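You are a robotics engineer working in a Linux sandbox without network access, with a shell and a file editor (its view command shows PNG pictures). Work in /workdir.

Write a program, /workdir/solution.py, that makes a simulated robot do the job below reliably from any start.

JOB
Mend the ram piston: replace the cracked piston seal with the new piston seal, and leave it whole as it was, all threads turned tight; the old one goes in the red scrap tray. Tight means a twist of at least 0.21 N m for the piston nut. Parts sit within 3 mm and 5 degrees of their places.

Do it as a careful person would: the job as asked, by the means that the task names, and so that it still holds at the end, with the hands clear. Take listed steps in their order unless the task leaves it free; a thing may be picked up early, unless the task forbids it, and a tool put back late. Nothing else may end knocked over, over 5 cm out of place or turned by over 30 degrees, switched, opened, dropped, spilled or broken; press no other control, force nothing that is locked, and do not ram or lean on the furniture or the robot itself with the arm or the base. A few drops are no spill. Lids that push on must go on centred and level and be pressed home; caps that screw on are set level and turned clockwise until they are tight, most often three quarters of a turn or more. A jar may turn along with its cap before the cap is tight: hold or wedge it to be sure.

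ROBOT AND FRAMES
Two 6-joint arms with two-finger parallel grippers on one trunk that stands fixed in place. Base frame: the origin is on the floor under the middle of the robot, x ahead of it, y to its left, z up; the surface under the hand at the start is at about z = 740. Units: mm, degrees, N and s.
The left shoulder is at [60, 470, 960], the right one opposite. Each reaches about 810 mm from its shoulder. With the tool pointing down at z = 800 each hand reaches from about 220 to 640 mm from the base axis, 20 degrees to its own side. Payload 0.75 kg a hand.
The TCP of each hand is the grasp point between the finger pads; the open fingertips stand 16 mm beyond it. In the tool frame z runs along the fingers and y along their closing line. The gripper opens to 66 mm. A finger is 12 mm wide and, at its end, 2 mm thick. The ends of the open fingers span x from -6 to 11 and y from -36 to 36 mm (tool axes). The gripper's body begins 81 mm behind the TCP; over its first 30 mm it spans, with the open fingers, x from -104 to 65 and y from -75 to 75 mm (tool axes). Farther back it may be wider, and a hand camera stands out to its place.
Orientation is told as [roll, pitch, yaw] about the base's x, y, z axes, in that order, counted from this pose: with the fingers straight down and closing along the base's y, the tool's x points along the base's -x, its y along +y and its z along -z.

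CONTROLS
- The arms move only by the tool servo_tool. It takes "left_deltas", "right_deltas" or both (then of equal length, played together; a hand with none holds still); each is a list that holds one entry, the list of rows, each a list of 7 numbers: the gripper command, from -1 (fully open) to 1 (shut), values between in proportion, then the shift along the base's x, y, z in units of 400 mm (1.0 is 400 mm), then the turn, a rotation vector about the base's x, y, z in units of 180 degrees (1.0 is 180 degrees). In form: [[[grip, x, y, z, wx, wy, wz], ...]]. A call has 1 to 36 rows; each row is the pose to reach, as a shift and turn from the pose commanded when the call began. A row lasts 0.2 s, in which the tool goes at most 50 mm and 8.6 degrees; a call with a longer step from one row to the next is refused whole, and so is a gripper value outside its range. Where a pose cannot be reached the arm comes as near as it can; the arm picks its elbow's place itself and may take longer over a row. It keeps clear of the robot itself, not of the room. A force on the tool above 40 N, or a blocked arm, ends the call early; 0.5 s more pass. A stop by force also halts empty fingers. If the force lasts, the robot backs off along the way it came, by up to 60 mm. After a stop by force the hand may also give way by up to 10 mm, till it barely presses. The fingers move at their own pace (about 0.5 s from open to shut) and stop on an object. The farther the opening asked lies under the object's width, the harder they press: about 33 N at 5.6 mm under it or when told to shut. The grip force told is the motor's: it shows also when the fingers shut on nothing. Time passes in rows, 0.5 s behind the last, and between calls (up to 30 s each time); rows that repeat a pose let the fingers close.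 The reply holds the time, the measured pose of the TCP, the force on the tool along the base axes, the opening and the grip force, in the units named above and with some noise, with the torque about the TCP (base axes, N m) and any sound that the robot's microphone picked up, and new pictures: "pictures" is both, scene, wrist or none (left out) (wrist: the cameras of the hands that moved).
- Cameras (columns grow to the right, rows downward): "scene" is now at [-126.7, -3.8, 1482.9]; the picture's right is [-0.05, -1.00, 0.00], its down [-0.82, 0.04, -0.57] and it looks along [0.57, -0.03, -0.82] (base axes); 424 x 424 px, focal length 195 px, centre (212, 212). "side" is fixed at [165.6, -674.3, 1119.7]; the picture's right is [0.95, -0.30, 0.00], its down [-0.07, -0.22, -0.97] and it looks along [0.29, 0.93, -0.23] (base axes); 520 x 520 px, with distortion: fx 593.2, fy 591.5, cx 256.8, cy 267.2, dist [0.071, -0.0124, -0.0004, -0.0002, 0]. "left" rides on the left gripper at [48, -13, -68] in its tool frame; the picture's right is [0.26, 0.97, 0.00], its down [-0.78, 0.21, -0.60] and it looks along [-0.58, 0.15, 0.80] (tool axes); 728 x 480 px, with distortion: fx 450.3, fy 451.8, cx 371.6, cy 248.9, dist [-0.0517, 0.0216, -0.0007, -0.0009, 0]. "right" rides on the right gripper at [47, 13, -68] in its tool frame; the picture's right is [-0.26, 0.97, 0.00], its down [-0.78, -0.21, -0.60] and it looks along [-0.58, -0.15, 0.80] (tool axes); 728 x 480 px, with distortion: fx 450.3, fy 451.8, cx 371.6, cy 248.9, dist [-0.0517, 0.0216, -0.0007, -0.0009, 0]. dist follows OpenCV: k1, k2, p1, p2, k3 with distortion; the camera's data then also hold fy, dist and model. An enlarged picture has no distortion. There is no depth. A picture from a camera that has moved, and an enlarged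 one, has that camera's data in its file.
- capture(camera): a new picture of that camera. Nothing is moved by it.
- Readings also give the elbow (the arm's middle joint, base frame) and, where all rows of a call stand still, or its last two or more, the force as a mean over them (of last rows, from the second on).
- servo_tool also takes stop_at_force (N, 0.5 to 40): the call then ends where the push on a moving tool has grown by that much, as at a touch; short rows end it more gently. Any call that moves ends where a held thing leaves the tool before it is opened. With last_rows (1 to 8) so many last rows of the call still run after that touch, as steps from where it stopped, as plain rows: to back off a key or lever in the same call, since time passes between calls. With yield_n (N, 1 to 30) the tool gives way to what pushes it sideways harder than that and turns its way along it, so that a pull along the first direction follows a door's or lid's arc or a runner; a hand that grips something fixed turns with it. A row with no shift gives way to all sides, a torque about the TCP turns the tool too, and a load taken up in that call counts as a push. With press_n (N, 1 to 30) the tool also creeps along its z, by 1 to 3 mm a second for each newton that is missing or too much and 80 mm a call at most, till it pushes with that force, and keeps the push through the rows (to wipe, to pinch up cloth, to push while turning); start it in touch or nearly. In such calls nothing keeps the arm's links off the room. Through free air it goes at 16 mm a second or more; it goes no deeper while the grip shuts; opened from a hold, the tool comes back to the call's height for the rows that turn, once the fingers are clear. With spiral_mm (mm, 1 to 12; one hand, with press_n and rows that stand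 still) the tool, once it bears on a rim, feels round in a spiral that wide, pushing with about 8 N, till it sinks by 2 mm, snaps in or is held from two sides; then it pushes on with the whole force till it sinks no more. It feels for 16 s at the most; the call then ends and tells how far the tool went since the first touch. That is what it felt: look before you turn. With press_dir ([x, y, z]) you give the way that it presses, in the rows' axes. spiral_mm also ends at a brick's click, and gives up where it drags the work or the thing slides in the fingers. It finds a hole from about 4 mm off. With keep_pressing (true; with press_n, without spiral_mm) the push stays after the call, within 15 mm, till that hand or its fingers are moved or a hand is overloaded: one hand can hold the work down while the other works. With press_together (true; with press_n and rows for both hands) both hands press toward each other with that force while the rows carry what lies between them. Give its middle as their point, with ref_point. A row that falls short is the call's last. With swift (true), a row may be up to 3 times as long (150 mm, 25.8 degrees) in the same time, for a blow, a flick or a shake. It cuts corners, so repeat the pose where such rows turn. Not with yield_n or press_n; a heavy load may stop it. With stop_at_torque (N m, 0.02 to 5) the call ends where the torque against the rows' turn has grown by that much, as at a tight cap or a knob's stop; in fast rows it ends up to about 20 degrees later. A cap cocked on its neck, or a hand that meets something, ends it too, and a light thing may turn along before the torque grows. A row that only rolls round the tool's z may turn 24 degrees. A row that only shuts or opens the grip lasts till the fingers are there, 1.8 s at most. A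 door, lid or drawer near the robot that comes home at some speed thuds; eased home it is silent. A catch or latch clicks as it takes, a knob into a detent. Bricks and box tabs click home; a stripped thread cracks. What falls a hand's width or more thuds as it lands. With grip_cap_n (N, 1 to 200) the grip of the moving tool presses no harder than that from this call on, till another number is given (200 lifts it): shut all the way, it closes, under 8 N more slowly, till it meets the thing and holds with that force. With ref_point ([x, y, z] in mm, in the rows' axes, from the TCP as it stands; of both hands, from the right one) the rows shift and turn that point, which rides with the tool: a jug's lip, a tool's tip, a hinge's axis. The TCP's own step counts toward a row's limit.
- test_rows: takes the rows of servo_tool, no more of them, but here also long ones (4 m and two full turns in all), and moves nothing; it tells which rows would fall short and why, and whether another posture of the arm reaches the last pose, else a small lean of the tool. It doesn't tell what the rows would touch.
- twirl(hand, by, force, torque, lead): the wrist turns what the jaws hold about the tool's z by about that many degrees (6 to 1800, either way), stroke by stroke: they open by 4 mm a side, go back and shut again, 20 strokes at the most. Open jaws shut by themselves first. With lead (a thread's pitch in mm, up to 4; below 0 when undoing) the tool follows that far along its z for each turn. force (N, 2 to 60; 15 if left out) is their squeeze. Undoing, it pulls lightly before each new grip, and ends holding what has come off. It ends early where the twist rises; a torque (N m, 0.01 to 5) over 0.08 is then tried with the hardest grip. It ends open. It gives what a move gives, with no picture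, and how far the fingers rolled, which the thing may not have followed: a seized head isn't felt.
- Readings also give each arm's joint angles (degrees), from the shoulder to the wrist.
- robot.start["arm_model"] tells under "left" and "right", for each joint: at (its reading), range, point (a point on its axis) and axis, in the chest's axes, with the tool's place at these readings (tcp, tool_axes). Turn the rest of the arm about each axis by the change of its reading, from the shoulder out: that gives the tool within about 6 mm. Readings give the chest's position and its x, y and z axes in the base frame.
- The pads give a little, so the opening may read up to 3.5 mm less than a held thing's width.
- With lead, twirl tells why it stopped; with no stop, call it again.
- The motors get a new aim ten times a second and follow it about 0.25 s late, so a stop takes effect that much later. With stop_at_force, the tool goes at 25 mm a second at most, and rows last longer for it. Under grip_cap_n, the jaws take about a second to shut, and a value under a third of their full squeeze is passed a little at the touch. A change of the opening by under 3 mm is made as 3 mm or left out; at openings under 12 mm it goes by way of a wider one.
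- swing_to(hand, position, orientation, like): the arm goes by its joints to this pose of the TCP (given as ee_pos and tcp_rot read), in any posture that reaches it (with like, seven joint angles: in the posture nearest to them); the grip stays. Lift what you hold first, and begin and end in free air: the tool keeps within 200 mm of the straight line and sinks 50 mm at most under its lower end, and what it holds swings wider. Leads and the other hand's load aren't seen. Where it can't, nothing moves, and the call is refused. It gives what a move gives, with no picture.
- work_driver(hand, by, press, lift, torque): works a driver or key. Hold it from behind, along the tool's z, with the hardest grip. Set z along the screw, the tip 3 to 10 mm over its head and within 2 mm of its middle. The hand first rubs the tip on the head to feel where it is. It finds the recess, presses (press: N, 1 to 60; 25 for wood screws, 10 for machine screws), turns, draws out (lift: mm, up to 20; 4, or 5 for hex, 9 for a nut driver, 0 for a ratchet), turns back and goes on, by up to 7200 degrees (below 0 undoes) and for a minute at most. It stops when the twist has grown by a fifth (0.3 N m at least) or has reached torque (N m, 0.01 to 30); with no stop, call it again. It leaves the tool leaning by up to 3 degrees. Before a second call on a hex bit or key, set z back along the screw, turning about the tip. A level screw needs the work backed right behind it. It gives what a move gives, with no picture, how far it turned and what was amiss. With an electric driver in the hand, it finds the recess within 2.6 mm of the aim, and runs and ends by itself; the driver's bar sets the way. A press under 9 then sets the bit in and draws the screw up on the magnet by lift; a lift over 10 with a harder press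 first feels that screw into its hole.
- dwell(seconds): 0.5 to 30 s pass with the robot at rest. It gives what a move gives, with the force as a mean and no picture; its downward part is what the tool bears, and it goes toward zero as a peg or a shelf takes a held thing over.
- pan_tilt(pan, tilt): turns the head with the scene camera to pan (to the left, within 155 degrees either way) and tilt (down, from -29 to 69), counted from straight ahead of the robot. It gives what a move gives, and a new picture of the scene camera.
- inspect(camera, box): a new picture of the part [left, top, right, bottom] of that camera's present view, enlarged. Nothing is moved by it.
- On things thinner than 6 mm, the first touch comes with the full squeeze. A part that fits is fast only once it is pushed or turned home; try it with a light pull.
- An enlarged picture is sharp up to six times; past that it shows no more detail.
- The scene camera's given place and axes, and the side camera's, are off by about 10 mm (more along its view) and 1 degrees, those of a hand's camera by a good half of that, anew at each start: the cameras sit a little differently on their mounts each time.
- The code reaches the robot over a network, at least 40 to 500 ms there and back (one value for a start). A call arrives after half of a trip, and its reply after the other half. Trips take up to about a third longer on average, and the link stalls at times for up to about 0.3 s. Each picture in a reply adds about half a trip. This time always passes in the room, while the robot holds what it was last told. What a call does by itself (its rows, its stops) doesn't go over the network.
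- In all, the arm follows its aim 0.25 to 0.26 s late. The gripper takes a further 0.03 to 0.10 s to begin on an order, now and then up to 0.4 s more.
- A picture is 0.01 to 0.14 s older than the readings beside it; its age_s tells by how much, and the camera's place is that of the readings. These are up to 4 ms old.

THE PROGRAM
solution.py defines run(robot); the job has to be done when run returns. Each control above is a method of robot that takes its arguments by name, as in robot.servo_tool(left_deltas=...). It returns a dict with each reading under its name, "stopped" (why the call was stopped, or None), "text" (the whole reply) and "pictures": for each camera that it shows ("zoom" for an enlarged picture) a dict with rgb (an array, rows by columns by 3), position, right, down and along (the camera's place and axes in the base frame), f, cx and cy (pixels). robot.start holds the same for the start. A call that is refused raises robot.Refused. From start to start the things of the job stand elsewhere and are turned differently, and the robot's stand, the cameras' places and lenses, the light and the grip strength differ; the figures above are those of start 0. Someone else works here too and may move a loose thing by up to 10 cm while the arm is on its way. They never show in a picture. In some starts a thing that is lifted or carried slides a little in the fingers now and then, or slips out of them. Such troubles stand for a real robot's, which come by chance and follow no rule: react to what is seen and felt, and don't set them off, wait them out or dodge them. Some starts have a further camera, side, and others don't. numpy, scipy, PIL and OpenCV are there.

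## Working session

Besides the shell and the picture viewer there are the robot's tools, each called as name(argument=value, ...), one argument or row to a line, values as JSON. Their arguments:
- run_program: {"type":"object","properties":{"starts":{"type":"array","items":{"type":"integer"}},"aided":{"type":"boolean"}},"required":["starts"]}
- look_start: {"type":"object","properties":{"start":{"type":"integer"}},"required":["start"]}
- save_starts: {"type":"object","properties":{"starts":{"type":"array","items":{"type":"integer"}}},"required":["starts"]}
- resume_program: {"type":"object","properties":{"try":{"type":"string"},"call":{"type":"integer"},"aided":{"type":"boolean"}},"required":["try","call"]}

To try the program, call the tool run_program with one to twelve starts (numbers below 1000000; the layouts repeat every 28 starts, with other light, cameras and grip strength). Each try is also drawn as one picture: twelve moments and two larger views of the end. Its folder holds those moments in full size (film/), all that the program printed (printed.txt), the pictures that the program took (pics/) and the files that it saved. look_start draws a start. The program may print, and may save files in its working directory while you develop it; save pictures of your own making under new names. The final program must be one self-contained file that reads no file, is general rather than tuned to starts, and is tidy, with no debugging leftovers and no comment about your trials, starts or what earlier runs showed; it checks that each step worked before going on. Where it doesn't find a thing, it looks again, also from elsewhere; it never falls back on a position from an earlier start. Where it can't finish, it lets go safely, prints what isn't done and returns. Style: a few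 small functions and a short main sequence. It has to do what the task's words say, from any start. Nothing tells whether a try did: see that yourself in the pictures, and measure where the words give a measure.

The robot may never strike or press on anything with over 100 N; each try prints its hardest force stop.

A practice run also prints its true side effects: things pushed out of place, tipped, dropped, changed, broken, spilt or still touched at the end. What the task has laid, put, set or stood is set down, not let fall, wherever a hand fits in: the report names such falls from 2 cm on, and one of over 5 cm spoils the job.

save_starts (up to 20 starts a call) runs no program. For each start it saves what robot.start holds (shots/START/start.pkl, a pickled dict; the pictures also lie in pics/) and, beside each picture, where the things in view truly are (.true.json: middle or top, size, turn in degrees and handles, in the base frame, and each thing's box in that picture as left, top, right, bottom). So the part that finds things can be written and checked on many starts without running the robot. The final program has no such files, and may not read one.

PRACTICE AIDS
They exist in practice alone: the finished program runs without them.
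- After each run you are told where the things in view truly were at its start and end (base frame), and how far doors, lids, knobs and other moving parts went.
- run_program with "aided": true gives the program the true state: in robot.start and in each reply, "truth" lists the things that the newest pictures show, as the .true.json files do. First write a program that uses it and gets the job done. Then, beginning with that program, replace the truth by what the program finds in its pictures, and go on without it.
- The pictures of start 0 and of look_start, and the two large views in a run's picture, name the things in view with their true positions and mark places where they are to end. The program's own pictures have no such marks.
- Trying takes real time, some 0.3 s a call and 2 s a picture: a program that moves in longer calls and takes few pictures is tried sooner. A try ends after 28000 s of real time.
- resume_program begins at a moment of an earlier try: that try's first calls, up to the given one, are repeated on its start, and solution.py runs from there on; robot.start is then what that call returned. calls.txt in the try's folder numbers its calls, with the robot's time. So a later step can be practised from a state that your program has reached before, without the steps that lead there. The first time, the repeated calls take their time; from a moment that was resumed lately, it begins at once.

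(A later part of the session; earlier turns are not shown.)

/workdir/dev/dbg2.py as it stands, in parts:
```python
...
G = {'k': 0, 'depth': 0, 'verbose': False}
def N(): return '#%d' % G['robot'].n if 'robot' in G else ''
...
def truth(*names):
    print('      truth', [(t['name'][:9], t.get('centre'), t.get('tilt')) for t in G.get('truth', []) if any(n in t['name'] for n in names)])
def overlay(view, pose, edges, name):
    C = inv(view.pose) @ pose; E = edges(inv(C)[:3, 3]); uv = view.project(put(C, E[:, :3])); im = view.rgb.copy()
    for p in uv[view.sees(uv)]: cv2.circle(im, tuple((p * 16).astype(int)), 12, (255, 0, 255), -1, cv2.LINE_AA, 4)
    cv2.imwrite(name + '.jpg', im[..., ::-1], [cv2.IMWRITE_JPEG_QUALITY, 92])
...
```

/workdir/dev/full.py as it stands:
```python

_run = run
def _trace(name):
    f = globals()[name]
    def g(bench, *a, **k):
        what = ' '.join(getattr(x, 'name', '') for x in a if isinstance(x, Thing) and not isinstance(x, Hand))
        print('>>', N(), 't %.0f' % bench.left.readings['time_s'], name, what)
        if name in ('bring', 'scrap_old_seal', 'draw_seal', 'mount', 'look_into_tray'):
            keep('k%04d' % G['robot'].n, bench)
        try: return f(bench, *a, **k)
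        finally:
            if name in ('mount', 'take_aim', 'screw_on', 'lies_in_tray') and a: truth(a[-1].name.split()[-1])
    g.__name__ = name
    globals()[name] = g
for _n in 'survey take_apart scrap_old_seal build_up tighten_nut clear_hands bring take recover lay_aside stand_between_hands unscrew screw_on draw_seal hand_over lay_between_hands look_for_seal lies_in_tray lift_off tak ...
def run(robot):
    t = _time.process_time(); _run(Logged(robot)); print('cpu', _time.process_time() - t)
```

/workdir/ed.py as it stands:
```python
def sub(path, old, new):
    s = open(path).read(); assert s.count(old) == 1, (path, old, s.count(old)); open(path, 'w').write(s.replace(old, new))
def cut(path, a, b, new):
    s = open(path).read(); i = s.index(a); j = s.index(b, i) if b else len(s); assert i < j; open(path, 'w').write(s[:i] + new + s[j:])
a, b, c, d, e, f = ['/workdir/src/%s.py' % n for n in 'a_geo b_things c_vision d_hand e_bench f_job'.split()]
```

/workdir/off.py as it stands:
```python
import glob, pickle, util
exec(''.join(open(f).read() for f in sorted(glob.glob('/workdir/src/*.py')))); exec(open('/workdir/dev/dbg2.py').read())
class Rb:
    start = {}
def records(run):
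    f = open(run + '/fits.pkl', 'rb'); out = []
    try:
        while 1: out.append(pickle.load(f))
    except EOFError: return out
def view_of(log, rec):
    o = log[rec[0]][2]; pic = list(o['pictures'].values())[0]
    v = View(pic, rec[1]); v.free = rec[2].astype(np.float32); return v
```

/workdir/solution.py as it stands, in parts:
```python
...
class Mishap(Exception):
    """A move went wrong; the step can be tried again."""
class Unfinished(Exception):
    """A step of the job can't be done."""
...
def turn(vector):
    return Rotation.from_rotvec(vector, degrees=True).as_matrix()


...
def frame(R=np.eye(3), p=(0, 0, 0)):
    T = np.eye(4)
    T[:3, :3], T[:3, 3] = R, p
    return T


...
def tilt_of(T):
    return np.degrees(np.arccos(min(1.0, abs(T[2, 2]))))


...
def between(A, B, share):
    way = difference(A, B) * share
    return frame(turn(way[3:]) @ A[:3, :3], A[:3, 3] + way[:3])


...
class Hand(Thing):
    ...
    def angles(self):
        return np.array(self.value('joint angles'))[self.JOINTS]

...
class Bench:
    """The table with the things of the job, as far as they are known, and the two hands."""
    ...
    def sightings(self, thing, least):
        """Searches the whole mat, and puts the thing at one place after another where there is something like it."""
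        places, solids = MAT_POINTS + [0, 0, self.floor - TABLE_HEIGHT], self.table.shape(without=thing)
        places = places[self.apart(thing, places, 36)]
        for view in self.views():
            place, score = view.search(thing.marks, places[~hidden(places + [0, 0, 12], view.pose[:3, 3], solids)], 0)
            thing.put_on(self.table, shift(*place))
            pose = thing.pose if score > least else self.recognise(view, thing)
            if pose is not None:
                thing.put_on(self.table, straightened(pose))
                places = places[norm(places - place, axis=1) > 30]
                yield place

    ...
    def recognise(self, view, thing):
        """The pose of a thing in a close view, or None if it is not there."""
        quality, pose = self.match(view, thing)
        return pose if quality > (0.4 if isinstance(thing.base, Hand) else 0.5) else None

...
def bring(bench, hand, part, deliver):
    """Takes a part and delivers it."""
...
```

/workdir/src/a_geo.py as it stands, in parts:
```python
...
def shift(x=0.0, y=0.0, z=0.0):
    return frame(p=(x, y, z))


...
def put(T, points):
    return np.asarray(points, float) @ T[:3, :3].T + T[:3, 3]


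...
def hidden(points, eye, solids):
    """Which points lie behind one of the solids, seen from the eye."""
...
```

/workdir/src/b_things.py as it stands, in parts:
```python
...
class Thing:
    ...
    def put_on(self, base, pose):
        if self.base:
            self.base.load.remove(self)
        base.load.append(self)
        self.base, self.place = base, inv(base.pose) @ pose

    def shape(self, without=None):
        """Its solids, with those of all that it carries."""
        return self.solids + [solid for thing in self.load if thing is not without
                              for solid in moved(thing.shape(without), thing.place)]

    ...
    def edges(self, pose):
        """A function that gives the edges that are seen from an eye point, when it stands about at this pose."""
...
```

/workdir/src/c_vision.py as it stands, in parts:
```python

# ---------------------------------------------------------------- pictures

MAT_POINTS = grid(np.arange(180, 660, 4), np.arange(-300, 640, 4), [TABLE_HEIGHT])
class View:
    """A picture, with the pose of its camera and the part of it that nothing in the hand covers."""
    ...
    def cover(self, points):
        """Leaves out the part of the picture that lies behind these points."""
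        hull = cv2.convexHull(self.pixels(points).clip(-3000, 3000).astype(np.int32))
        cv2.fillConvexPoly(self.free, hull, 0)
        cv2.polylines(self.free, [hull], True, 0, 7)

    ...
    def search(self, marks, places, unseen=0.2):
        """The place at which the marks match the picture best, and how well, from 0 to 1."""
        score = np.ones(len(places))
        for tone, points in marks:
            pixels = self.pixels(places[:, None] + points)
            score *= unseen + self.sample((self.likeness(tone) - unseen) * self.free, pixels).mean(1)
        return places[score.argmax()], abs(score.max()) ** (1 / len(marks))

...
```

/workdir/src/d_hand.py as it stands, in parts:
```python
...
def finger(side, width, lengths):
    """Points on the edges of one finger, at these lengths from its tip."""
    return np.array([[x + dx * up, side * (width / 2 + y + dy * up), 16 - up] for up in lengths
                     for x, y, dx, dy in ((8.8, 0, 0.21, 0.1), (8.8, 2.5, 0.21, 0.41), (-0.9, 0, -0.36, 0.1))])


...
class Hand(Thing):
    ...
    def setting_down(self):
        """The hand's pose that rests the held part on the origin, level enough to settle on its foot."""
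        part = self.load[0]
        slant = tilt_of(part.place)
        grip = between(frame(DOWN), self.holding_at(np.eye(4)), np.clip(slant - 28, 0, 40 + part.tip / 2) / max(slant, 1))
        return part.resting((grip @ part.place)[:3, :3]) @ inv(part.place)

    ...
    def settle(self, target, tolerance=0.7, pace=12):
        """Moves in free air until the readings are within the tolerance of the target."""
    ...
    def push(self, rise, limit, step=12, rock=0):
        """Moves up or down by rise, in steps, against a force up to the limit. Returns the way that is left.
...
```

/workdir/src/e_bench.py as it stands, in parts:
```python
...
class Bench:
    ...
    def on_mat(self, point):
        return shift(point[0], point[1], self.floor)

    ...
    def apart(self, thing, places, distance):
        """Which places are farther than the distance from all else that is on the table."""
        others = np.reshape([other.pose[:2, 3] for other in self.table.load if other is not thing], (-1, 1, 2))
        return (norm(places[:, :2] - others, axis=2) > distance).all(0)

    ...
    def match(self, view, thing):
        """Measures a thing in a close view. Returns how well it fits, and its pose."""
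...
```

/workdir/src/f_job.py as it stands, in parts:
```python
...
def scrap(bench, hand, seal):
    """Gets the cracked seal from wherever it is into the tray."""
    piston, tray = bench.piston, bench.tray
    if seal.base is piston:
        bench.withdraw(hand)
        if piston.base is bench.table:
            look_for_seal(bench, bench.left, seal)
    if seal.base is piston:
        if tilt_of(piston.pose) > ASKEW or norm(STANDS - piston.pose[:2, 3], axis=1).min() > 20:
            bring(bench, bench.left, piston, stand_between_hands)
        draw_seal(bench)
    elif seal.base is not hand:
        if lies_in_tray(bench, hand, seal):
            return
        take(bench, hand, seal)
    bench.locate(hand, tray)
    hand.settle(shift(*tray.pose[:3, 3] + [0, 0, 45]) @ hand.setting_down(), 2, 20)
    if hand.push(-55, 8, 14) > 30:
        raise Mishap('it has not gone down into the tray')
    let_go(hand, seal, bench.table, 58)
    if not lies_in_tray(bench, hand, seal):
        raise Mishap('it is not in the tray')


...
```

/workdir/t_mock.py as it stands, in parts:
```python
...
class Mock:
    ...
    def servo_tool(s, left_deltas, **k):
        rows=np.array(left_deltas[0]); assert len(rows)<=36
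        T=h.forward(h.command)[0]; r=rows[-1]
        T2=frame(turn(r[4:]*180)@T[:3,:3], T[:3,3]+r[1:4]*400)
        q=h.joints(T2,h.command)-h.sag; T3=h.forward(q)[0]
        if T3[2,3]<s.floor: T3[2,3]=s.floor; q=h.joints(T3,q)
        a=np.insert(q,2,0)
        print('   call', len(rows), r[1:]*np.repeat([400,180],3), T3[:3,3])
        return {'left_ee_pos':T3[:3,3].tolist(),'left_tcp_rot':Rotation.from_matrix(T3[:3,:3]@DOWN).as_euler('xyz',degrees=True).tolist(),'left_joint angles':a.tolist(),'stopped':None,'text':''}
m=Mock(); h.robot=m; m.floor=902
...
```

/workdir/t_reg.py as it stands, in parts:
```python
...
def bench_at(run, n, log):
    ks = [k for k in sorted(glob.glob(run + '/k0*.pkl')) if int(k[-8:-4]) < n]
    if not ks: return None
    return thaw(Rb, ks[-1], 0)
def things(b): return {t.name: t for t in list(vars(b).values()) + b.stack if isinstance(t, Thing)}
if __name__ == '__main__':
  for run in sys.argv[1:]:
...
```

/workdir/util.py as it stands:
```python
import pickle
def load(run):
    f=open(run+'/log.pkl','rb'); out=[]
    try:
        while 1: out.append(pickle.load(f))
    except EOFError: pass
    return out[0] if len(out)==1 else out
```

View /workdir/t.png

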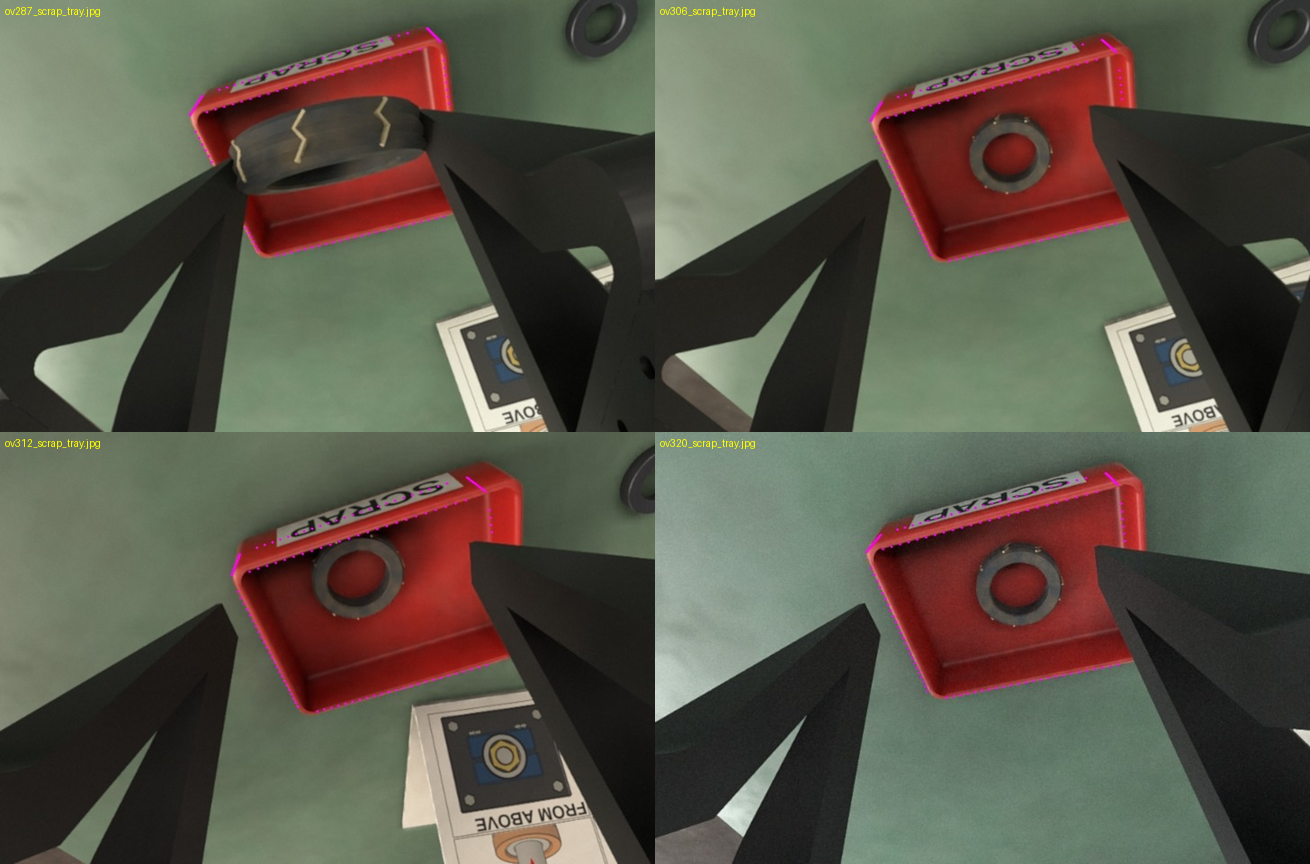

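```bash
cd /workdir && python3 - <<'E'
exec(open('/workdir/ed.py').read())
sub(f, '''    hand.settle(shift(*tray.pose[:3, 3] + [0, 0, 45]) @ hand.setting_down(), 2, 20)
    if hand.push(-55, 8, 14) > 30:''', '''    hand.settle(shift(z=55) @ bench.on_mat(tray.pose[:3, 3]) @ hand.setting_down(), 2, 20)
    if hand.push(-65, 8, 14) > 30:''')
E
cat > t_ly.py <<'E'
exec(open('/workdir/t_reg.py').read().split("if __name__")[0])
run='runs/031_start118'; log=util.load(run); b=bench_at(run, 330, log); p=b.piston
for n in (328,331,332,336,341,345,349):
    o=log[n][2]; k,pic=list(o['pictures'].items())[0]
    if k=='zoom': v=View(pic); v.pose=b.head_error@v.pose
    else:
        b.left.readings.update({a:c for a,c in o.items() if a!='pictures'}); v=View(pic,b.left.pose@b.left.mount)
        for side in (1,-1): v.cover(put(b.left.pose, finger(side, 66, (0,20,40,55))))
    p.put_on(b.table, shift(316,18,740))
    places, solids = MAT_POINTS+[0,0,b.floor-740], b.table.shape(without=p); places=places[b.apart(p,places,36)]
    t0=time.time(); places=places[~hidden(places+[0,0,12], v.pose[:3,3], solids)]
    place,score=v.search(p.marks,places,0); t1=time.time(); p.put_on(b.table,shift(*place))
    q,pose=b.match(v,p); print(n,k,v.size,'%.2f'%q,pose[:3,3],pose[:3,2]*10,'%.1f %.1f s'%(t1-t0,time.time()-t1))
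    if q>0.5: overlay(v,pose,p.edges(pose),'/tmp/ly%d'%n)
E
python3 t_ly.py
```

```text
     search [312.   88.  740.1] 0.28
     fit piston body on table q 0.45 [311.6  90.8 739.2] [ 0.2 -0.2  0.4] moved [-0.4  2.8 -0.9] tilt 0.3
     fit piston body on table q 0.84 [299.   73.6 766.6] [-61.   77.4  58.2] moved [-13.  -14.4  26.5] tilt 87.3
328 zoom [424 424] 0.84 [299.   73.6 766.6] [ 2.3  9.7 -0.5] 0.5 0.8 s
     search [312.   88.  740.1] 0.28
     fit piston body on table q 0.45 [315.7 112.  740.5] [ 0.6  0.8 -0.1] moved [ 3.7 24.   0.4] tilt 1.0
     fit piston body on table q 0.83 [301.2  75.5 763.7] [-59.8  71.8  62.7] moved [-10.8 -12.5  23.6] tilt 87.4
331 zoom [424 424] 0.83 [301.2  75.5 763.7] [1.8 9.8 0.5] 0.5 0.9 s
     search [648.  420.  740.1] 0.12
     fit piston body on table q 0.30 [651.5 438.2 741.9] [-0.6 -0.4  0.1] moved [ 3.5 18.2  1.7] tilt 0.8
     fit piston body on table q 0.00 [648.  420.  740.1] [0. 0. 0.] moved [0. 0. 0.] tilt 0.0
332 left [728 480] 0.30 [651.5 438.2 741.9] [-0.1  0.1 10. ] 0.5 0.9 s
     search [628.  404.  740.1] 0.12
     fit piston body on table q 0.22 [626.6 403.  742.5] [ 1.3 -0.6 -0.5] moved [-1.4 -1.   2.4] tilt 1.4
     fit piston body on table q 0.00 [628.  404.  740.1] [0. 0. 0.] moved [0. 0. 0.] tilt 0.0
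336 left [728 480] 0.22 [626.6 403.  742.5] [-0.1 -0.2 10. ] 0.6 0.9 s
     search [656.  228.  740.1] 0.08
     fit piston body on table q 0.21 [662.  231.7 744.9] [ 0.6  0.1 -0. ] moved [6.  3.7 4.8] tilt 0.6
     fit piston body on table q 0.00 [656.  228.  740.1] [0. 0. 0.] moved [0. 0. 0.] tilt 0.0
341 left [728 480] 0.21 [662.  231.7 744.9] [ 0.  -0.1 10. ] 0.6 0.9 s
     search [640.  204.  740.1] 0.13
     fit piston body on table q 0.26 [643.  211.9 740.1] [ 0.3 -1.1  0.1] moved [ 3.   7.9 -0. ] tilt 1.1
     fit piston body on table q 0.00 [640.  204.  740.1] [0. 0. 0.] moved [0. 0. 0.] tilt 0.0
345 left [728 480] 0.26 [643.  211.9 740.1] [-0.2 -0.  10. ] 0.5 0.9 s
     search [652.  440.  740.1] 0.12
     fit piston body on table q 0.00 [652.  440.  740.1] [0. 0. 0.] moved [0. 0. 0.] tilt 0.0
     fit piston body on table q 0.00 [652.  440.  740.1] [0. 0. 0.] moved [0. 0. 0.] tilt 0.0
349 left [728 480] 0.00 [652.  440.  740.1] [ 0.  0. 10.] 0.5 0.8 s
```

```bash
cd /workdir && python3 - <<'E'
exec(open('/workdir/ed.py').read())
sub(e, '''            pose = thing.pose if score > least else self.recognise(view, thing)
            if pose is not None:
''', '''            quality, pose = (1, thing.pose) if score > least else self.match(view, thing)
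            if quality > 0.6:
''')
import util
for s in (110,118): print(util.load('runs/031_start%d'%s)[0]['left_ee_pos'])
E
cat > dev/inj.py <<'E'

import random as _random
PLAIN = PLAIN_LIST
G.update(drops=0, carry=False, dropped={})
_travel = Bench.travel
def _travel2(self, hand, target):
    G['carry'] = bool(hand.load)
    try:
        if hand.load and G['inject'] and hand.load[0].name not in G['dropped']:
            G['dropped'][hand.load[0].name] = G['rng'].random() < (1.0 if hand.load[0] is self.piston else 0.75)
            if G['dropped'][hand.load[0].name]:
                rng = G['rng']; part = hand.load[0]
                start = hand.pose; mid = between(start, target, rng.uniform(0.25, 0.9)); z = max(start[2, 3], self.floor + rng.uniform(120, 200))
                mid = shift(mid[0, 3], mid[1, 3], z + (25 if norm(mid[:2, 3] - self.ram.pose[:2, 3]) < 150 else 0)) @ frame(mid[:3, :3])
                if tilt_of(mid) < 10: mid = mid @ frame(turn([0, rng.choice([-15, 0, 15, 25, 35]), 0]))
                _travel(self, hand, mid)
                a = rng.uniform(0, 6.28); v = rng.uniform(5, 30) / 400
                rows = [[1.0 if k < 2 else -1.0, v * k * np.cos(a) * 0.5, v * k * np.sin(a) * 0.5, 0, 0, 0, 0] for k in (1, 2, 3, 4, 4, 4)]
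                hand.readings.update(hand.robot.servo_tool(**{hand.name + '_deltas': [np.array(rows).tolist()]}))
                hand.command = hand.angles() + hand.sag
                hand.robot.dwell(seconds=2); hand.robot.capture(camera='scene')
                print('DROP', part.name, N(), 'from', hand.pose[:3, 3]); truth(part.name.split()[-1] if part.name != 'piston body' else 'body')
                raise Mishap('left the tool (test)')
        return _travel(self, hand, target)
    finally: G['carry'] = False
Bench.travel = _travel2
def _short(bench):
    if not G['inject']: return _build_up(bench)
    bring(bench, bench.left, bench.piston, mount); raise Unfinished('test ends')
_build_up = build_up; _short.__name__ = 'build_up'; build_up = _short
_run2 = run
def run(robot):
    p = robot.start['left_ee_pos']; G['inject'] = p not in PLAIN; G['rng'] = _random.Random(int(p[0] * 1000 + p[1] * 77))
    _run2(robot)
    print('\n' * 2500)
E
cat > mkinj.sh <<'E'
#!/bin/bash
cat src/*.py dev/dbg2.py dev/full.py dev/inj.py | sed "s/PLAIN_LIST/$1/" > solution.py
python3 -m py_compile solution.py && wc -l solution.py
E
chmod +x mkinj.sh
```

```text
[299.7, 188.5, 1126.5]
[391.5, 390.8, 1067.4]
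```

```bash
cd /workdir && ./mkinj.sh "[[299.7, 188.5, 1126.5], [391.5, 390.8, 1067.4]]"
```

```text
1460 solution.py
```

run_program(
  starts=[110,118,30,31,33,34,36,39,41,45,49,54],
  aided=true,
)

```text
start 110: the program crashed; ended at 998 s after 532 calls; force stops 0; side effects: none; picture: runs/032_start110/film.png
truly, at the start (base frame, mm): piston body middle [460.0, 130.0, 854.0], turned -90.0 degrees; guide ring middle [460.0, 130.0, 842.0], turned -90.0 degrees; back-up ring middle [460.0, 130.0, 850.0], turned -90.0 degrees; new piston seal middle [531.0, 7.0, 746.0], turned -136.0 degrees; back-up ring middle [460.0, 130.0, 869.0], turned -90.0 degrees; guide ring middle [460.0, 130.0, 878.0], turned -90.0 degrees; piston end plate middle [460.0, 130.0, 888.0], turned -90.0 degrees; thrust washer middle [460.0, 130.0, 898.0], turned -90.0 degrees; piston nut middle [460.0, 130.0, 909.0], turned -90.0 degrees; cracked piston seal middle [460.0, 130.0, 860.0], turned -90.0 degrees; scrap top [460.0, -155.0, 744.0], turned -90.0 degrees; red scrap tray middle [460.0, -155.0, 757.0], turned -90.0 degrees
truly, at the end (base frame, mm): piston body middle [460.0, 130.0, 854.0], turned -88.0 degrees; guide ring middle [460.0, 129.0, 842.0], turned -88.0 degrees; back-up ring middle [460.0, 129.0, 850.0], turned -88.0 degrees; new piston seal middle [460.0, 130.0, 860.0], turned -132.0 degrees; back-up ring middle [460.0, 130.0, 869.0], turned -91.0 degrees; guide ring middle [504.0, 330.0, 745.0], turned -85.0 degrees; piston end plate middle [389.0, 301.0, 746.0], turned -91.0 degrees; thrust washer middle [460.0, 260.0, 744.0], turned -91.0 degrees; piston nut middle [368.0, 223.0, 747.0], turned -154.0 degrees; cracked piston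 seal middle [477.0, -171.0, 750.0], turned -173.0 degrees; scrap top [460.0, -155.0, 744.0], turned -90.0 degrees; red scrap tray middle [460.0, -155.0, 757.0], turned -90.0 degrees; leaflet middle [782.0, 139.0, 873.0], turned -81.0 degrees
                              ~~~~~~~~~^^^^^^^
  File "solution.py", line 1418, in g
    try: return f(bench, *a, **k)
                ~^^^^^^^^^^^^^^^^
  File "solution.py", line 1309, in build_up
    bring(bench, bench.left, part, mount)
    ~~~~~^^^^^^^^^^^^^^^^^^^^^^^^^^^^^^^^
  File "solution.py", line 1418, in g
    try: return f(bench, *a, **k)
                ~^^^^^^^^^^^^^^^^
  File "solution.py", line 962, in bring
    persist(bench, hand, part, step)
    ~~~~~~~^^^^^^^^^^^^^^^^^^^^^^^^^
  File "solution.py", line 949, in persist
    return step(bench, hand, part)
  File "solution.py", line 959, in step
    take(bench, hand, part)
    ~~~~^^^^^^^^^^^^^^^^^^^
  File "solution.py", line 1418, in g
    try: return f(bench, *a, **k)
                ~^^^^^^^^^^^^^^^^
  File "solution.py", line 912, in take
    bench.locate(hand, part)
    ~~~~~~~~~~~~^^^^^^^^^^^^
  File "solution.py", line 847, in locate
    view, base, pose = self.measure(hand, thing), thing.base, thing.pose
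                       ~~~~~~~~~~~~^^^^^^^^^^^^^
  File "solution.py", line 833, in measure
    pose = self.recognise(view, thing)
  File "solution.py", line 780, in recognise
    quality, pose = self.match(view, thing)
                    ~~~~~~~~~~^^^^^^^^^^^^^
  File "solution.py", line 774, in match
    usual = fitted(self.usual_poses(view, thing), 2.5)
  File "solution.py", line 767, in fitted
    quality, pose = best_fit(view, thing, guesses, [8, 8, 6, tilt, tilt, 8])
                    ~~~~~~~~^^^^^^^^^^^^^^^^^^^^^^^^^^^^^^^^^^^^^^^^^^^^^^^^
  File "solution.py", line 1366, in best_fit
    overlay(view, pose, thing.edges(pose), 'ov%03d_%s' % (G['robot'].n, thing.name.replace(' ', '_')))
    ~~~~~~~^^^^^^^^^^^^^^^^^^^^^^^^^^^^^^^^^^^^^^^^^^^^^^^^^^^^^^^^^^^^^^^^^^^^^^^^^^^^^^^^^^^^^^^^^^^
  File "solution.py", line 1359, in overlay
    for p in uv[view.sees(uv)]: cv2.circle(im, tuple((p * 16).astype(int)), 12, (255, 0, 255), -1, cv2.LINE_AA, 4)
                ~~~~~~~~~^^^^
  File "solution.py", line 318, in sees
    return inside & (self.sample(self.free, pixels[None])[0] > 0.5)
                     ~~~~~~~~~~~^^^^^^^^^^^^^^^^^^^^^^^^^
  File "solution.py", line 314, in sample
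    return cv2.remap(image, pixels.astype(np.float32), None, cv2.INTER_LINEAR)
           ~~~~~~~~~^^^^^^^^^^^^^^^^^^^^^^^^^^^^^^^^^^^^^^^^^^^^^^^^^^^^^^^^^^
cv2.error: OpenCV(4.12.0) /io/opencv/modules/imgproc/src/imgwarp.cpp:1703: error: (-215:Assertion failed) !_map1.empty() in function 'remap'

start 118: the program ran to its end; ended at 1381 s after 787 calls; force stops 0; side effects: none; picture: runs/032_start118/film.png
truly, at the start (base frame, mm): piston body middle [460.0, 180.0, 854.0], turned -90.0 degrees; guide ring middle [460.0, 180.0, 842.0], turned -90.0 degrees; back-up ring middle [460.0, 180.0, 850.0], turned -90.0 degrees; new piston seal middle [521.0, 319.0, 746.0], turned -73.0 degrees; back-up ring middle [460.0, 180.0, 869.0], turned -90.0 degrees; guide ring middle [460.0, 180.0, 878.0], turned -90.0 degrees; piston end plate middle [460.0, 180.0, 888.0], turned -90.0 degrees; thrust washer middle [460.0, 180.0, 898.0], turned -90.0 degrees; piston nut middle [460.0, 180.0, 909.0], turned -90.0 degrees; cracked piston seal middle [460.0, 180.0, 860.0], turned -90.0 degrees; scrap top [460.0, -105.0, 744.0], turned -90.0 degrees; red scrap tray middle [460.0, -105.0, 757.0], turned -90.0 degrees; leaflet middle [734.0, 306.0, 873.0], turned -84.0 degrees
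truly, at the end (base frame, mm): piston body middle [460.0, 180.0, 854.0], turned -105.0 degrees; guide ring middle [460.0, 179.0, 842.0], turned -105.0 degrees; back-up ring middle [460.0, 179.0, 850.0], turned -105.0 degrees; new piston seal middle [460.0, 179.0, 860.0], turned -77.0 degrees; back-up ring middle [459.0, 179.0, 869.0], turned -104.0 degrees; guide ring middle [460.0, 179.0, 878.0], turned -107.0 degrees; piston end plate middle [460.0, 180.0, 888.0], turned -96.0 degrees; thrust washer middle [460.0, 180.0, 898.0], turned 157.0 degrees; piston nut middle [460.0, 180.0, 909.0], turned -152.0 degrees; cracked piston seal middle [451.0, -111.0, 750.0], turned 174.0 degrees; scrap top [461.0, -105.0, 744.0], turned -90.0 degrees; red scrap tray middle [461.0, -105.0, 757.0], turned -90.0 degrees; leaflet middle [734.0, 306.0, 873.0], turned -84.0 degrees

start 30: the program ran to its end; ended at 346 s after 214 calls; force stops 7, the hardest at 52 N; side effects: none; picture: runs/032_start30/film.png
truly, at the start (base frame, mm): piston body middle [460.0, 180.0, 854.0], turned -90.0 degrees; guide ring middle [460.0, 180.0, 842.0], turned -90.0 degrees; back-up ring middle [460.0, 180.0, 850.0], turned -90.0 degrees; new piston seal middle [371.0, 366.0, 746.0], turned 138.0 degrees; back-up ring middle [460.0, 180.0, 869.0], turned -90.0 degrees; guide ring middle [460.0, 180.0, 878.0], turned -90.0 degrees; piston end plate middle [460.0, 180.0, 888.0], turned -90.0 degrees; thrust washer middle [460.0, 180.0, 898.0], turned -90.0 degrees; piston nut middle [460.0, 180.0, 909.0], turned -90.0 degrees; cracked piston seal middle [460.0, 180.0, 860.0], turned -90.0 degrees; scrap top [460.0, -105.0, 744.0], turned -90.0 degrees; red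 scrap tray middle [460.0, -105.0, 757.0], turned -90.0 degrees
truly, at the end (base frame, mm): piston body middle [460.0, 180.0, 854.0], turned -90.0 degrees; guide ring middle [460.0, 180.0, 842.0], turned -90.0 degrees; back-up ring middle [460.0, 180.0, 850.0], turned -90.0 degrees; new piston seal middle [371.0, 366.0, 746.0], turned 138.0 degrees; back-up ring middle [460.0, 180.0, 869.0], turned -90.0 degrees; guide ring middle [461.0, 180.0, 878.0], turned -90.0 degrees; piston end plate middle [224.0, -35.0, 746.0], turned -10.0 degrees; thrust washer middle [457.0, 312.0, 744.0], turned -90.0 degrees; piston nut middle [363.0, 246.0, 747.0], turned -150.0 degrees; cracked piston seal middle [460.0, 180.0, 860.0], turned -90.0 degrees; scrap top [460.0, -105.0, 744.0], turned -90.0 degrees; red scrap tray middle [460.0, -105.0, 757.0], turned -90.0 degrees; leaflet middle [766.0, 217.0, 873.0], turned -94.0 degrees

start 31: the program ran to its end; ended at 249 s after 127 calls; force stops 0; side effects: none; picture: runs/032_start31/film.png
truly, at the start (base frame, mm): piston body middle [460.0, 180.0, 854.0], turned -90.0 degrees; guide ring middle [460.0, 180.0, 842.0], turned -90.0 degrees; back-up ring middle [460.0, 180.0, 850.0], turned -90.0 degrees; new piston seal middle [355.0, 244.0, 746.0], turned 83.0 degrees; back-up ring middle [460.0, 180.0, 869.0], turned -90.0 degrees; guide ring middle [460.0, 180.0, 878.0], turned -90.0 degrees; piston end plate middle [460.0, 180.0, 888.0], turned -90.0 degrees; thrust washer middle [460.0, 180.0, 898.0], turned -90.0 degrees; piston nut middle [460.0, 180.0, 909.0], turned -90.0 degrees; cracked piston seal middle [460.0, 180.0, 860.0], turned -90.0 degrees; scrap top [460.0, -105.0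, 744.0], turned -90.0 degrees; red scrap tray middle [460.0, -105.0, 757.0], turned -90.0 degrees
truly, at the end (base frame, mm): piston body middle [460.0, 180.0, 854.0], turned -90.0 degrees; guide ring middle [460.0, 180.0, 842.0], turned -90.0 degrees; back-up ring middle [460.0, 180.0, 850.0], turned -90.0 degrees; new piston seal middle [355.0, 241.0, 746.0], turned 83.0 degrees; back-up ring middle [460.0, 180.0, 869.0], turned -90.0 degrees; guide ring middle [460.0, 180.0, 878.0], turned -90.0 degrees; piston end plate middle [460.0, 180.0, 889.0], turned -90.0 degrees; thrust washer middle [460.0, 180.0, 899.0], turned -90.0 degrees; piston nut middle [215.0, 382.0, 755.0], turned 100.0 degrees; cracked piston seal middle [460.0, 180.0, 860.0], turned -90.0 degrees; scrap top [460.0, -105.0, 744.0], turned -90.0 degrees; red scrap tray middle [460.0, -105.0, 757.0], turned -90.0 degrees; leaflet middle [762.0, 208.0, 873.0], turned -73.0 degrees

start 33: the program ran to its end; ended at 206 s after 117 calls; force stops 0; side effects: none; picture: runs/032_start33/film.png
truly, at the start (base frame, mm): piston body middle [460.0, 280.0, 854.0], turned -90.0 degrees; guide ring middle [460.0, 280.0, 842.0], turned -90.0 degrees; back-up ring middle [460.0, 280.0, 850.0], turned -90.0 degrees; new piston seal middle [533.0, 424.0, 746.0], turned -80.0 degrees; back-up ring middle [460.0, 280.0, 869.0], turned -90.0 degrees; guide ring middle [460.0, 280.0, 878.0], turned -90.0 degrees; piston end plate middle [460.0, 280.0, 888.0], turned -90.0 degrees; thrust washer middle [460.0, 280.0, 898.0], turned -90.0 degrees; piston nut middle [460.0, 280.0, 909.0], turned -90.0 degrees; cracked piston seal middle [460.0, 280.0, 860.0], turned -90.0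 degrees; scrap top [460.0, -5.0, 744.0], turned -90.0 degrees; red scrap tray middle [460.0, -5.0, 757.0], turned -90.0 degrees
truly, at the end (base frame, mm): piston body middle [460.0, 280.0, 854.0], turned -90.0 degrees; guide ring middle [460.0, 280.0, 842.0], turned -90.0 degrees; back-up ring middle [460.0, 280.0, 850.0], turned -90.0 degrees; new piston seal middle [533.0, 424.0, 746.0], turned -80.0 degrees; back-up ring middle [460.0, 280.0, 869.0], turned -90.0 degrees; guide ring middle [460.0, 280.0, 878.0], turned -90.0 degrees; piston end plate middle [460.0, 280.0, 889.0], turned -90.0 degrees; thrust washer middle [460.0, 280.0, 899.0], turned -90.0 degrees; piston nut middle [173.0, 233.0, 747.0], turned 9.0 degrees; cracked piston seal middle [460.0, 280.0, 860.0], turned -90.0 degrees; scrap top [460.0, -5.0, 744.0], turned -90.0 degrees; red scrap tray middle [460.0, -5.0, 757.0], turned -90.0 degrees; leaflet middle [749.0, 328.0, 873.0], turned -104.0 degrees

start 34: the program ran to its end; ended at 882 s after 494 calls; force stops 1, the hardest at 40 N; side effects: none; picture: runs/032_start34/film.png
truly, at the start (base frame, mm): piston body middle [460.0, 180.0, 854.0], turned -90.0 degrees; guide ring middle [460.0, 180.0, 842.0], turned -90.0 degrees; back-up ring middle [460.0, 180.0, 850.0], turned -90.0 degrees; new piston seal middle [521.0, 319.0, 746.0], turned -73.0 degrees; back-up ring middle [460.0, 180.0, 869.0], turned -90.0 degrees; guide ring middle [460.0, 180.0, 878.0], turned -90.0 degrees; piston end plate middle [460.0, 180.0, 888.0], turned -90.0 degrees; thrust washer middle [460.0, 180.0, 898.0], turned -90.0 degrees; piston nut middle [460.0, 180.0, 909.0], turned -90.0 degrees; cracked piston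 seal middle [460.0, 180.0, 860.0], turned -90.0 degrees; scrap top [460.0, -105.0, 744.0], turned -90.0 degrees; red scrap tray middle [460.0, -105.0, 757.0], turned -90.0 degrees
truly, at the end (base frame, mm): piston body middle [460.0, 180.0, 854.0], turned -100.0 degrees; guide ring middle [460.0, 180.0, 842.0], turned -101.0 degrees; back-up ring middle [460.0, 180.0, 851.0], turned -101.0 degrees; new piston seal middle [521.0, 319.0, 746.0], turned -73.0 degrees; back-up ring middle [466.0, 399.0, 743.0], turned -145.0 degrees; guide ring middle [331.0, 329.0, 745.0], turned -90.0 degrees; piston end plate middle [412.0, 319.0, 746.0], turned -159.0 degrees; thrust washer middle [358.0, 251.0, 744.0], turned -92.0 degrees; piston nut middle [429.0, 61.0, 747.0], turned -146.0 degrees; cracked piston seal middle [458.0, -113.0, 750.0], turned 173.0 degrees; scrap top [461.0, -104.0, 744.0], turned -90.0 degrees; red scrap tray middle [461.0, -104.0, 757.0], turned -90.0 degrees; leaflet middle [734.0, 306.0, 873.0], turned -84.0 degrees

start 36: the program ran to its end; ended at 945 s after 579 calls; force stops 0; side effects: none; picture: runs/032_start36/film.png
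truly, at the start (base frame, mm): piston body middle [460.0, 130.0, 854.0], turned -90.0 degrees; guide ring middle [460.0, 130.0, 842.0], turned -90.0 degrees; back-up ring middle [460.0, 130.0, 850.0], turned -90.0 degrees; new piston seal middle [462.0, 336.0, 746.0], turned -12.0 degrees; back-up ring middle [460.0, 130.0, 869.0], turned -90.0 degrees; guide ring middle [460.0, 130.0, 878.0], turned -90.0 degrees; piston end plate middle [460.0, 130.0, 888.0], turned -90.0 degrees; thrust washer middle [460.0, 130.0, 898.0], turned -90.0 degrees; piston nut middle [460.0, 130.0, 909.0], turned -90.0 degrees; cracked piston seal middle [460.0, 130.0, 860.0], turned -90.0 degrees; scrap top [460.0, -155.0, 744.0], turned -90.0 degrees; red scrap tray middle [460.0, -155.0, 757.0], turned -90.0 degrees; leaflet middle [697.0, 124.0, 873.0], turned -104.0 degrees
truly, at the end (base frame, mm): piston body middle [460.0, 130.0, 854.0], turned 169.0 degrees; guide ring middle [460.0, 130.0, 842.0], turned 169.0 degrees; back-up ring middle [460.0, 130.0, 851.0], turned 169.0 degrees; new piston seal middle [462.0, 336.0, 746.0], turned -12.0 degrees; back-up ring middle [288.0, 260.0, 743.0], turned -88.0 degrees; guide ring middle [375.0, 418.0, 745.0], turned -123.0 degrees; piston end plate middle [351.0, 313.0, 746.0], turned -89.0 degrees; thrust washer middle [506.0, 260.0, 744.0], turned -89.0 degrees; piston nut middle [360.0, 220.0, 747.0], turned -144.0 degrees; cracked piston seal middle [484.0, -161.0, 750.0], turned 79.0 degrees; scrap top [461.0, -154.0, 744.0], turned -90.0 degrees; red scrap tray middle [461.0, -154.0, 757.0], turned -90.0 degrees; leaflet middle [702.0, 124.0, 873.0], turned -103.0 degrees

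start 39: the program ran to its end; ended at 474 s after 296 calls; force stops 0; side effects: none; picture: runs/032_start39/film.png
truly, at the start (base frame, mm): piston body middle [460.0, 180.0, 854.0], turned -90.0 degrees; guide ring middle [460.0, 180.0, 842.0], turned -90.0 degrees; back-up ring middle [460.0, 180.0, 850.0], turned -90.0 degrees; new piston seal middle [541.0, 286.0, 746.0], turned -113.0 degrees; back-up ring middle [460.0, 180.0, 869.0], turned -90.0 degrees; guide ring middle [460.0, 180.0, 878.0], turned -90.0 degrees; piston end plate middle [460.0, 180.0, 888.0], turned -90.0 degrees; thrust washer middle [460.0, 180.0, 898.0], turned -90.0 degrees; piston nut middle [460.0, 180.0, 909.0], turned -90.0 degrees; cracked piston seal middle [460.0, 180.0, 860.0], turned -90.0 degrees; scrap top [460.0, -105.0, 744.0], turned -90.0 degrees; red scrap tray middle [460.0, -105.0, 757.0], turned -90.0 degrees
truly, at the end (base frame, mm):

start 41: the program ran to its end; ended at 581 s after 304 calls; force stops 0; side effects: none; picture: runs/032_start41/film.png
truly, at the start (base frame, mm): piston body middle [460.0, 130.0, 854.0], turned -90.0 degrees; guide ring middle [460.0, 130.0, 842.0], turned -90.0 degrees; back-up ring middle [460.0, 130.0, 850.0], turned -90.0 degrees; new piston seal middle [487.0, 287.0, 746.0], turned 113.0 degrees; back-up ring middle [460.0, 130.0, 869.0], turned -90.0 degrees; guide ring middle [460.0, 130.0, 878.0], turned -90.0 degrees; piston end plate middle [460.0, 130.0, 888.0], turned -90.0 degrees; thrust washer middle [460.0, 130.0, 898.0], turned -90.0 degrees; piston nut middle [460.0, 130.0, 909.0], turned -90.0 degrees; cracked piston seal middle [460.0, 130.0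, 860.0], turned -90.0 degrees; scrap top [460.0, -155.0, 744.0], turned -90.0 degrees; red scrap tray middle [460.0, -155.0, 757.0], turned -90.0 degrees; leaflet middle [698.0, 154.0, 873.0], turned -85.0 degrees
truly, at the end (base frame, mm): piston body middle [203.0, -26.0, 764.0], turned -88.0 degrees; guide ring middle [215.0, -26.0, 764.0], turned -87.0 degrees; back-up ring middle [206.0, -26.0, 764.0], turned -87.0 degrees; new piston seal middle [487.0, 287.0, 746.0], turned 113.0 degrees; back-up ring middle [462.0, 381.0, 743.0], turned -90.0 degrees; guide ring middle [322.0, 332.0, 745.0], turned -147.0 degrees; piston end plate middle [403.0, 303.0, 746.0], turned -90.0 degrees; thrust washer middle [292.0, 251.0, 744.0], turned -134.0 degrees; piston nut middle [362.0, 220.0, 747.0], turned -147.0 degrees; cracked piston seal middle [197.0, -26.0, 765.0], turned -87.0 degrees; scrap top [460.0, -155.0, 744.0], turned -90.0 degrees; red scrap tray middle [460.0, -155.0, 757.0], turned -90.0 degrees; leaflet middle [698.0, 154.0, 873.0], turned -85.0 degrees

start 45: the program ran to its end; ended at 233 s after 120 calls; force stops 0; side effects: none; picture: runs/032_start45/film.png
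truly, at the start (base frame, mm): piston body middle [460.0, 180.0, 854.0], turned -90.0 degrees; guide ring middle [460.0, 180.0, 842.0], turned -90.0 degrees; back-up ring middle [460.0, 180.0, 850.0], turned -90.0 degrees; new piston seal middle [501.0, 330.0, 746.0], turned -4.0 degrees; back-up ring middle [460.0, 180.0, 869.0], turned -90.0 degrees; guide ring middle [460.0, 180.0, 878.0], turned -90.0 degrees; piston end plate middle [460.0, 180.0, 888.0], turned -90.0 degrees; thrust washer middle [460.0, 180.0, 898.0], turned -90.0 degrees; piston nut middle [460.0, 180.0, 909.0], turned -90.0 degrees; cracked piston seal middle [460.0, 180.0, 860.0], turned -90.0 degrees; scrap top [460.0, -105.0, 744.0], turned -90.0 degrees; red scrap tray middle [460.0, -105.0, 757.0], turned -90.0 degrees
truly, at the end (base frame, mm): piston body middle [460.0, 180.0, 854.0], turned -90.0 degrees; guide ring middle [460.0, 180.0, 842.0], turned -90.0 degrees; back-up ring middle [460.0, 180.0, 850.0], turned -90.0 degrees; new piston seal middle [501.0, 330.0, 746.0], turned -4.0 degrees; back-up ring middle [460.0, 180.0, 869.0], turned -90.0 degrees; guide ring middle [460.0, 180.0, 878.0], turned -90.0 degrees; piston end plate middle [460.0, 180.0, 889.0], turned -90.0 degrees; thrust washer middle [460.0, 180.0, 899.0], turned -90.0 degrees; piston nut middle [167.0, 95.0, 747.0], turned -99.0 degrees; cracked piston seal middle [460.0, 180.0, 860.0], turned -90.0 degrees; scrap top [460.0, -105.0, 744.0], turned -90.0 degrees; red scrap tray middle [460.0, -105.0, 757.0], turned -90.0 degrees; leaflet middle [712.0, 197.0, 873.0], turned -93.0 degrees

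start 49: the program ran to its end; ended at 562 s after 341 calls; force stops 0; side effects: none; picture: runs/032_start49/film.png
truly, at the start (base frame, mm): piston body middle [460.0, 180.0, 854.0], turned -90.0 degrees; guide ring middle [460.0, 180.0, 842.0], turned -90.0 degrees; back-up ring middle [460.0, 180.0, 850.0], turned -90.0 degrees; new piston seal middle [522.0, 297.0, 746.0], turned 29.0 degrees; back-up ring middle [460.0, 180.0, 869.0], turned -90.0 degrees; guide ring middle [460.0, 180.0, 878.0], turned -90.0 degrees; piston end plate middle [460.0, 180.0, 888.0], turned -90.0 degrees; thrust washer middle [460.0, 180.0, 898.0], turned -90.0 degrees; piston nut middle [460.0, 180.0, 909.0], turned -90.0 degrees; cracked piston seal middle [460.0, 180.0, 860.0], turned -90.0 degrees; scrap top [460.0, -105.0, 744.0], turned -90.0 degrees; red scrap tray middle [460.0, -105.0, 757.0], turned -90.0 degrees
truly, at the end (base frame, mm): piston body middle [210.0, 95.0, 764.0], turned -88.0 degrees; guide ring middle [198.0, 94.0, 764.0], turned -88.0 degrees; back-up ring middle [207.0, 94.0, 764.0], turned -88.0 degrees; new piston seal middle [561.0, 373.0, 746.0], turned 30.0 degrees; back-up ring middle [429.0, 314.0, 743.0], turned -90.0 degrees; guide ring middle [327.0, 405.0, 745.0], turned -69.0 degrees; piston end plate middle [302.0, 313.0, 746.0], turned 136.0 degrees; thrust washer middle [430.0, 56.0, 744.0], turned -177.0 degrees; piston nut middle [356.0, 255.0, 747.0], turned -151.0 degrees; cracked piston seal middle [216.0, 95.0, 765.0], turned -88.0 degrees; scrap top [460.0, -105.0, 744.0], turned -90.0 degrees; red scrap tray middle [460.0, -105.0, 757.0], turned -90.0 degrees; leaflet middle [728.0, 220.0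, 873.0], turned -98.0 degrees

start 54: the program ran to its end; ended at 685 s after 325 calls; force stops 0; side effects: none; picture: runs/032_start54/film.png
truly, at the start (base frame, mm): piston body middle [460.0, 130.0, 854.0], turned -90.0 degrees; guide ring middle [460.0, 130.0, 842.0], turned -90.0 degrees; back-up ring middle [460.0, 130.0, 850.0], turned -90.0 degrees; new piston seal middle [531.0, 7.0, 746.0], turned -136.0 degrees; back-up ring middle [460.0, 130.0, 869.0], turned -90.0 degrees; guide ring middle [460.0, 130.0, 878.0], turned -90.0 degrees; piston end plate middle [460.0, 130.0, 888.0], turned -90.0 degrees; thrust washer middle [460.0, 130.0, 898.0], turned -90.0 degrees; piston nut middle [460.0, 130.0, 909.0], turned -90.0 degrees; cracked piston seal middle [460.0, 130.0, 860.0], turned -90.0 degrees; scrap top [460.0, -155.0, 744.0], turned -90.0 degrees; red scrap tray middle [460.0, -155.0, 757.0], turned -90.0 degrees
truly, at the end (base frame, mm): piston body middle [460.0, 130.0, 854.0], turned -89.0 degrees; guide ring middle [460.0, 130.0, 842.0], turned -89.0 degrees; back-up ring middle [460.0, 130.0, 850.0], turned -89.0 degrees; new piston seal middle [531.0, 7.0, 746.0], turned -136.0 degrees; back-up ring middle [460.0, 131.0, 869.0], turned -89.0 degrees; guide ring middle [463.0, 274.0, 751.0], turned -81.0 degrees; piston end plate middle [390.0, 287.0, 746.0], turned -82.0 degrees; thrust washer middle [463.0, 259.0, 744.0], turned -91.0 degrees; piston nut middle [351.0, 214.0, 747.0], turned -33.0 degrees; cracked piston seal middle [460.0, 130.0, 860.0], turned -89.0 degrees; scrap top [460.0, -155.0, 744.0], turned -90.0 degrees; red scrap tray middle [460.0, -155.0, 757.0], turned -90.0 degrees
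```

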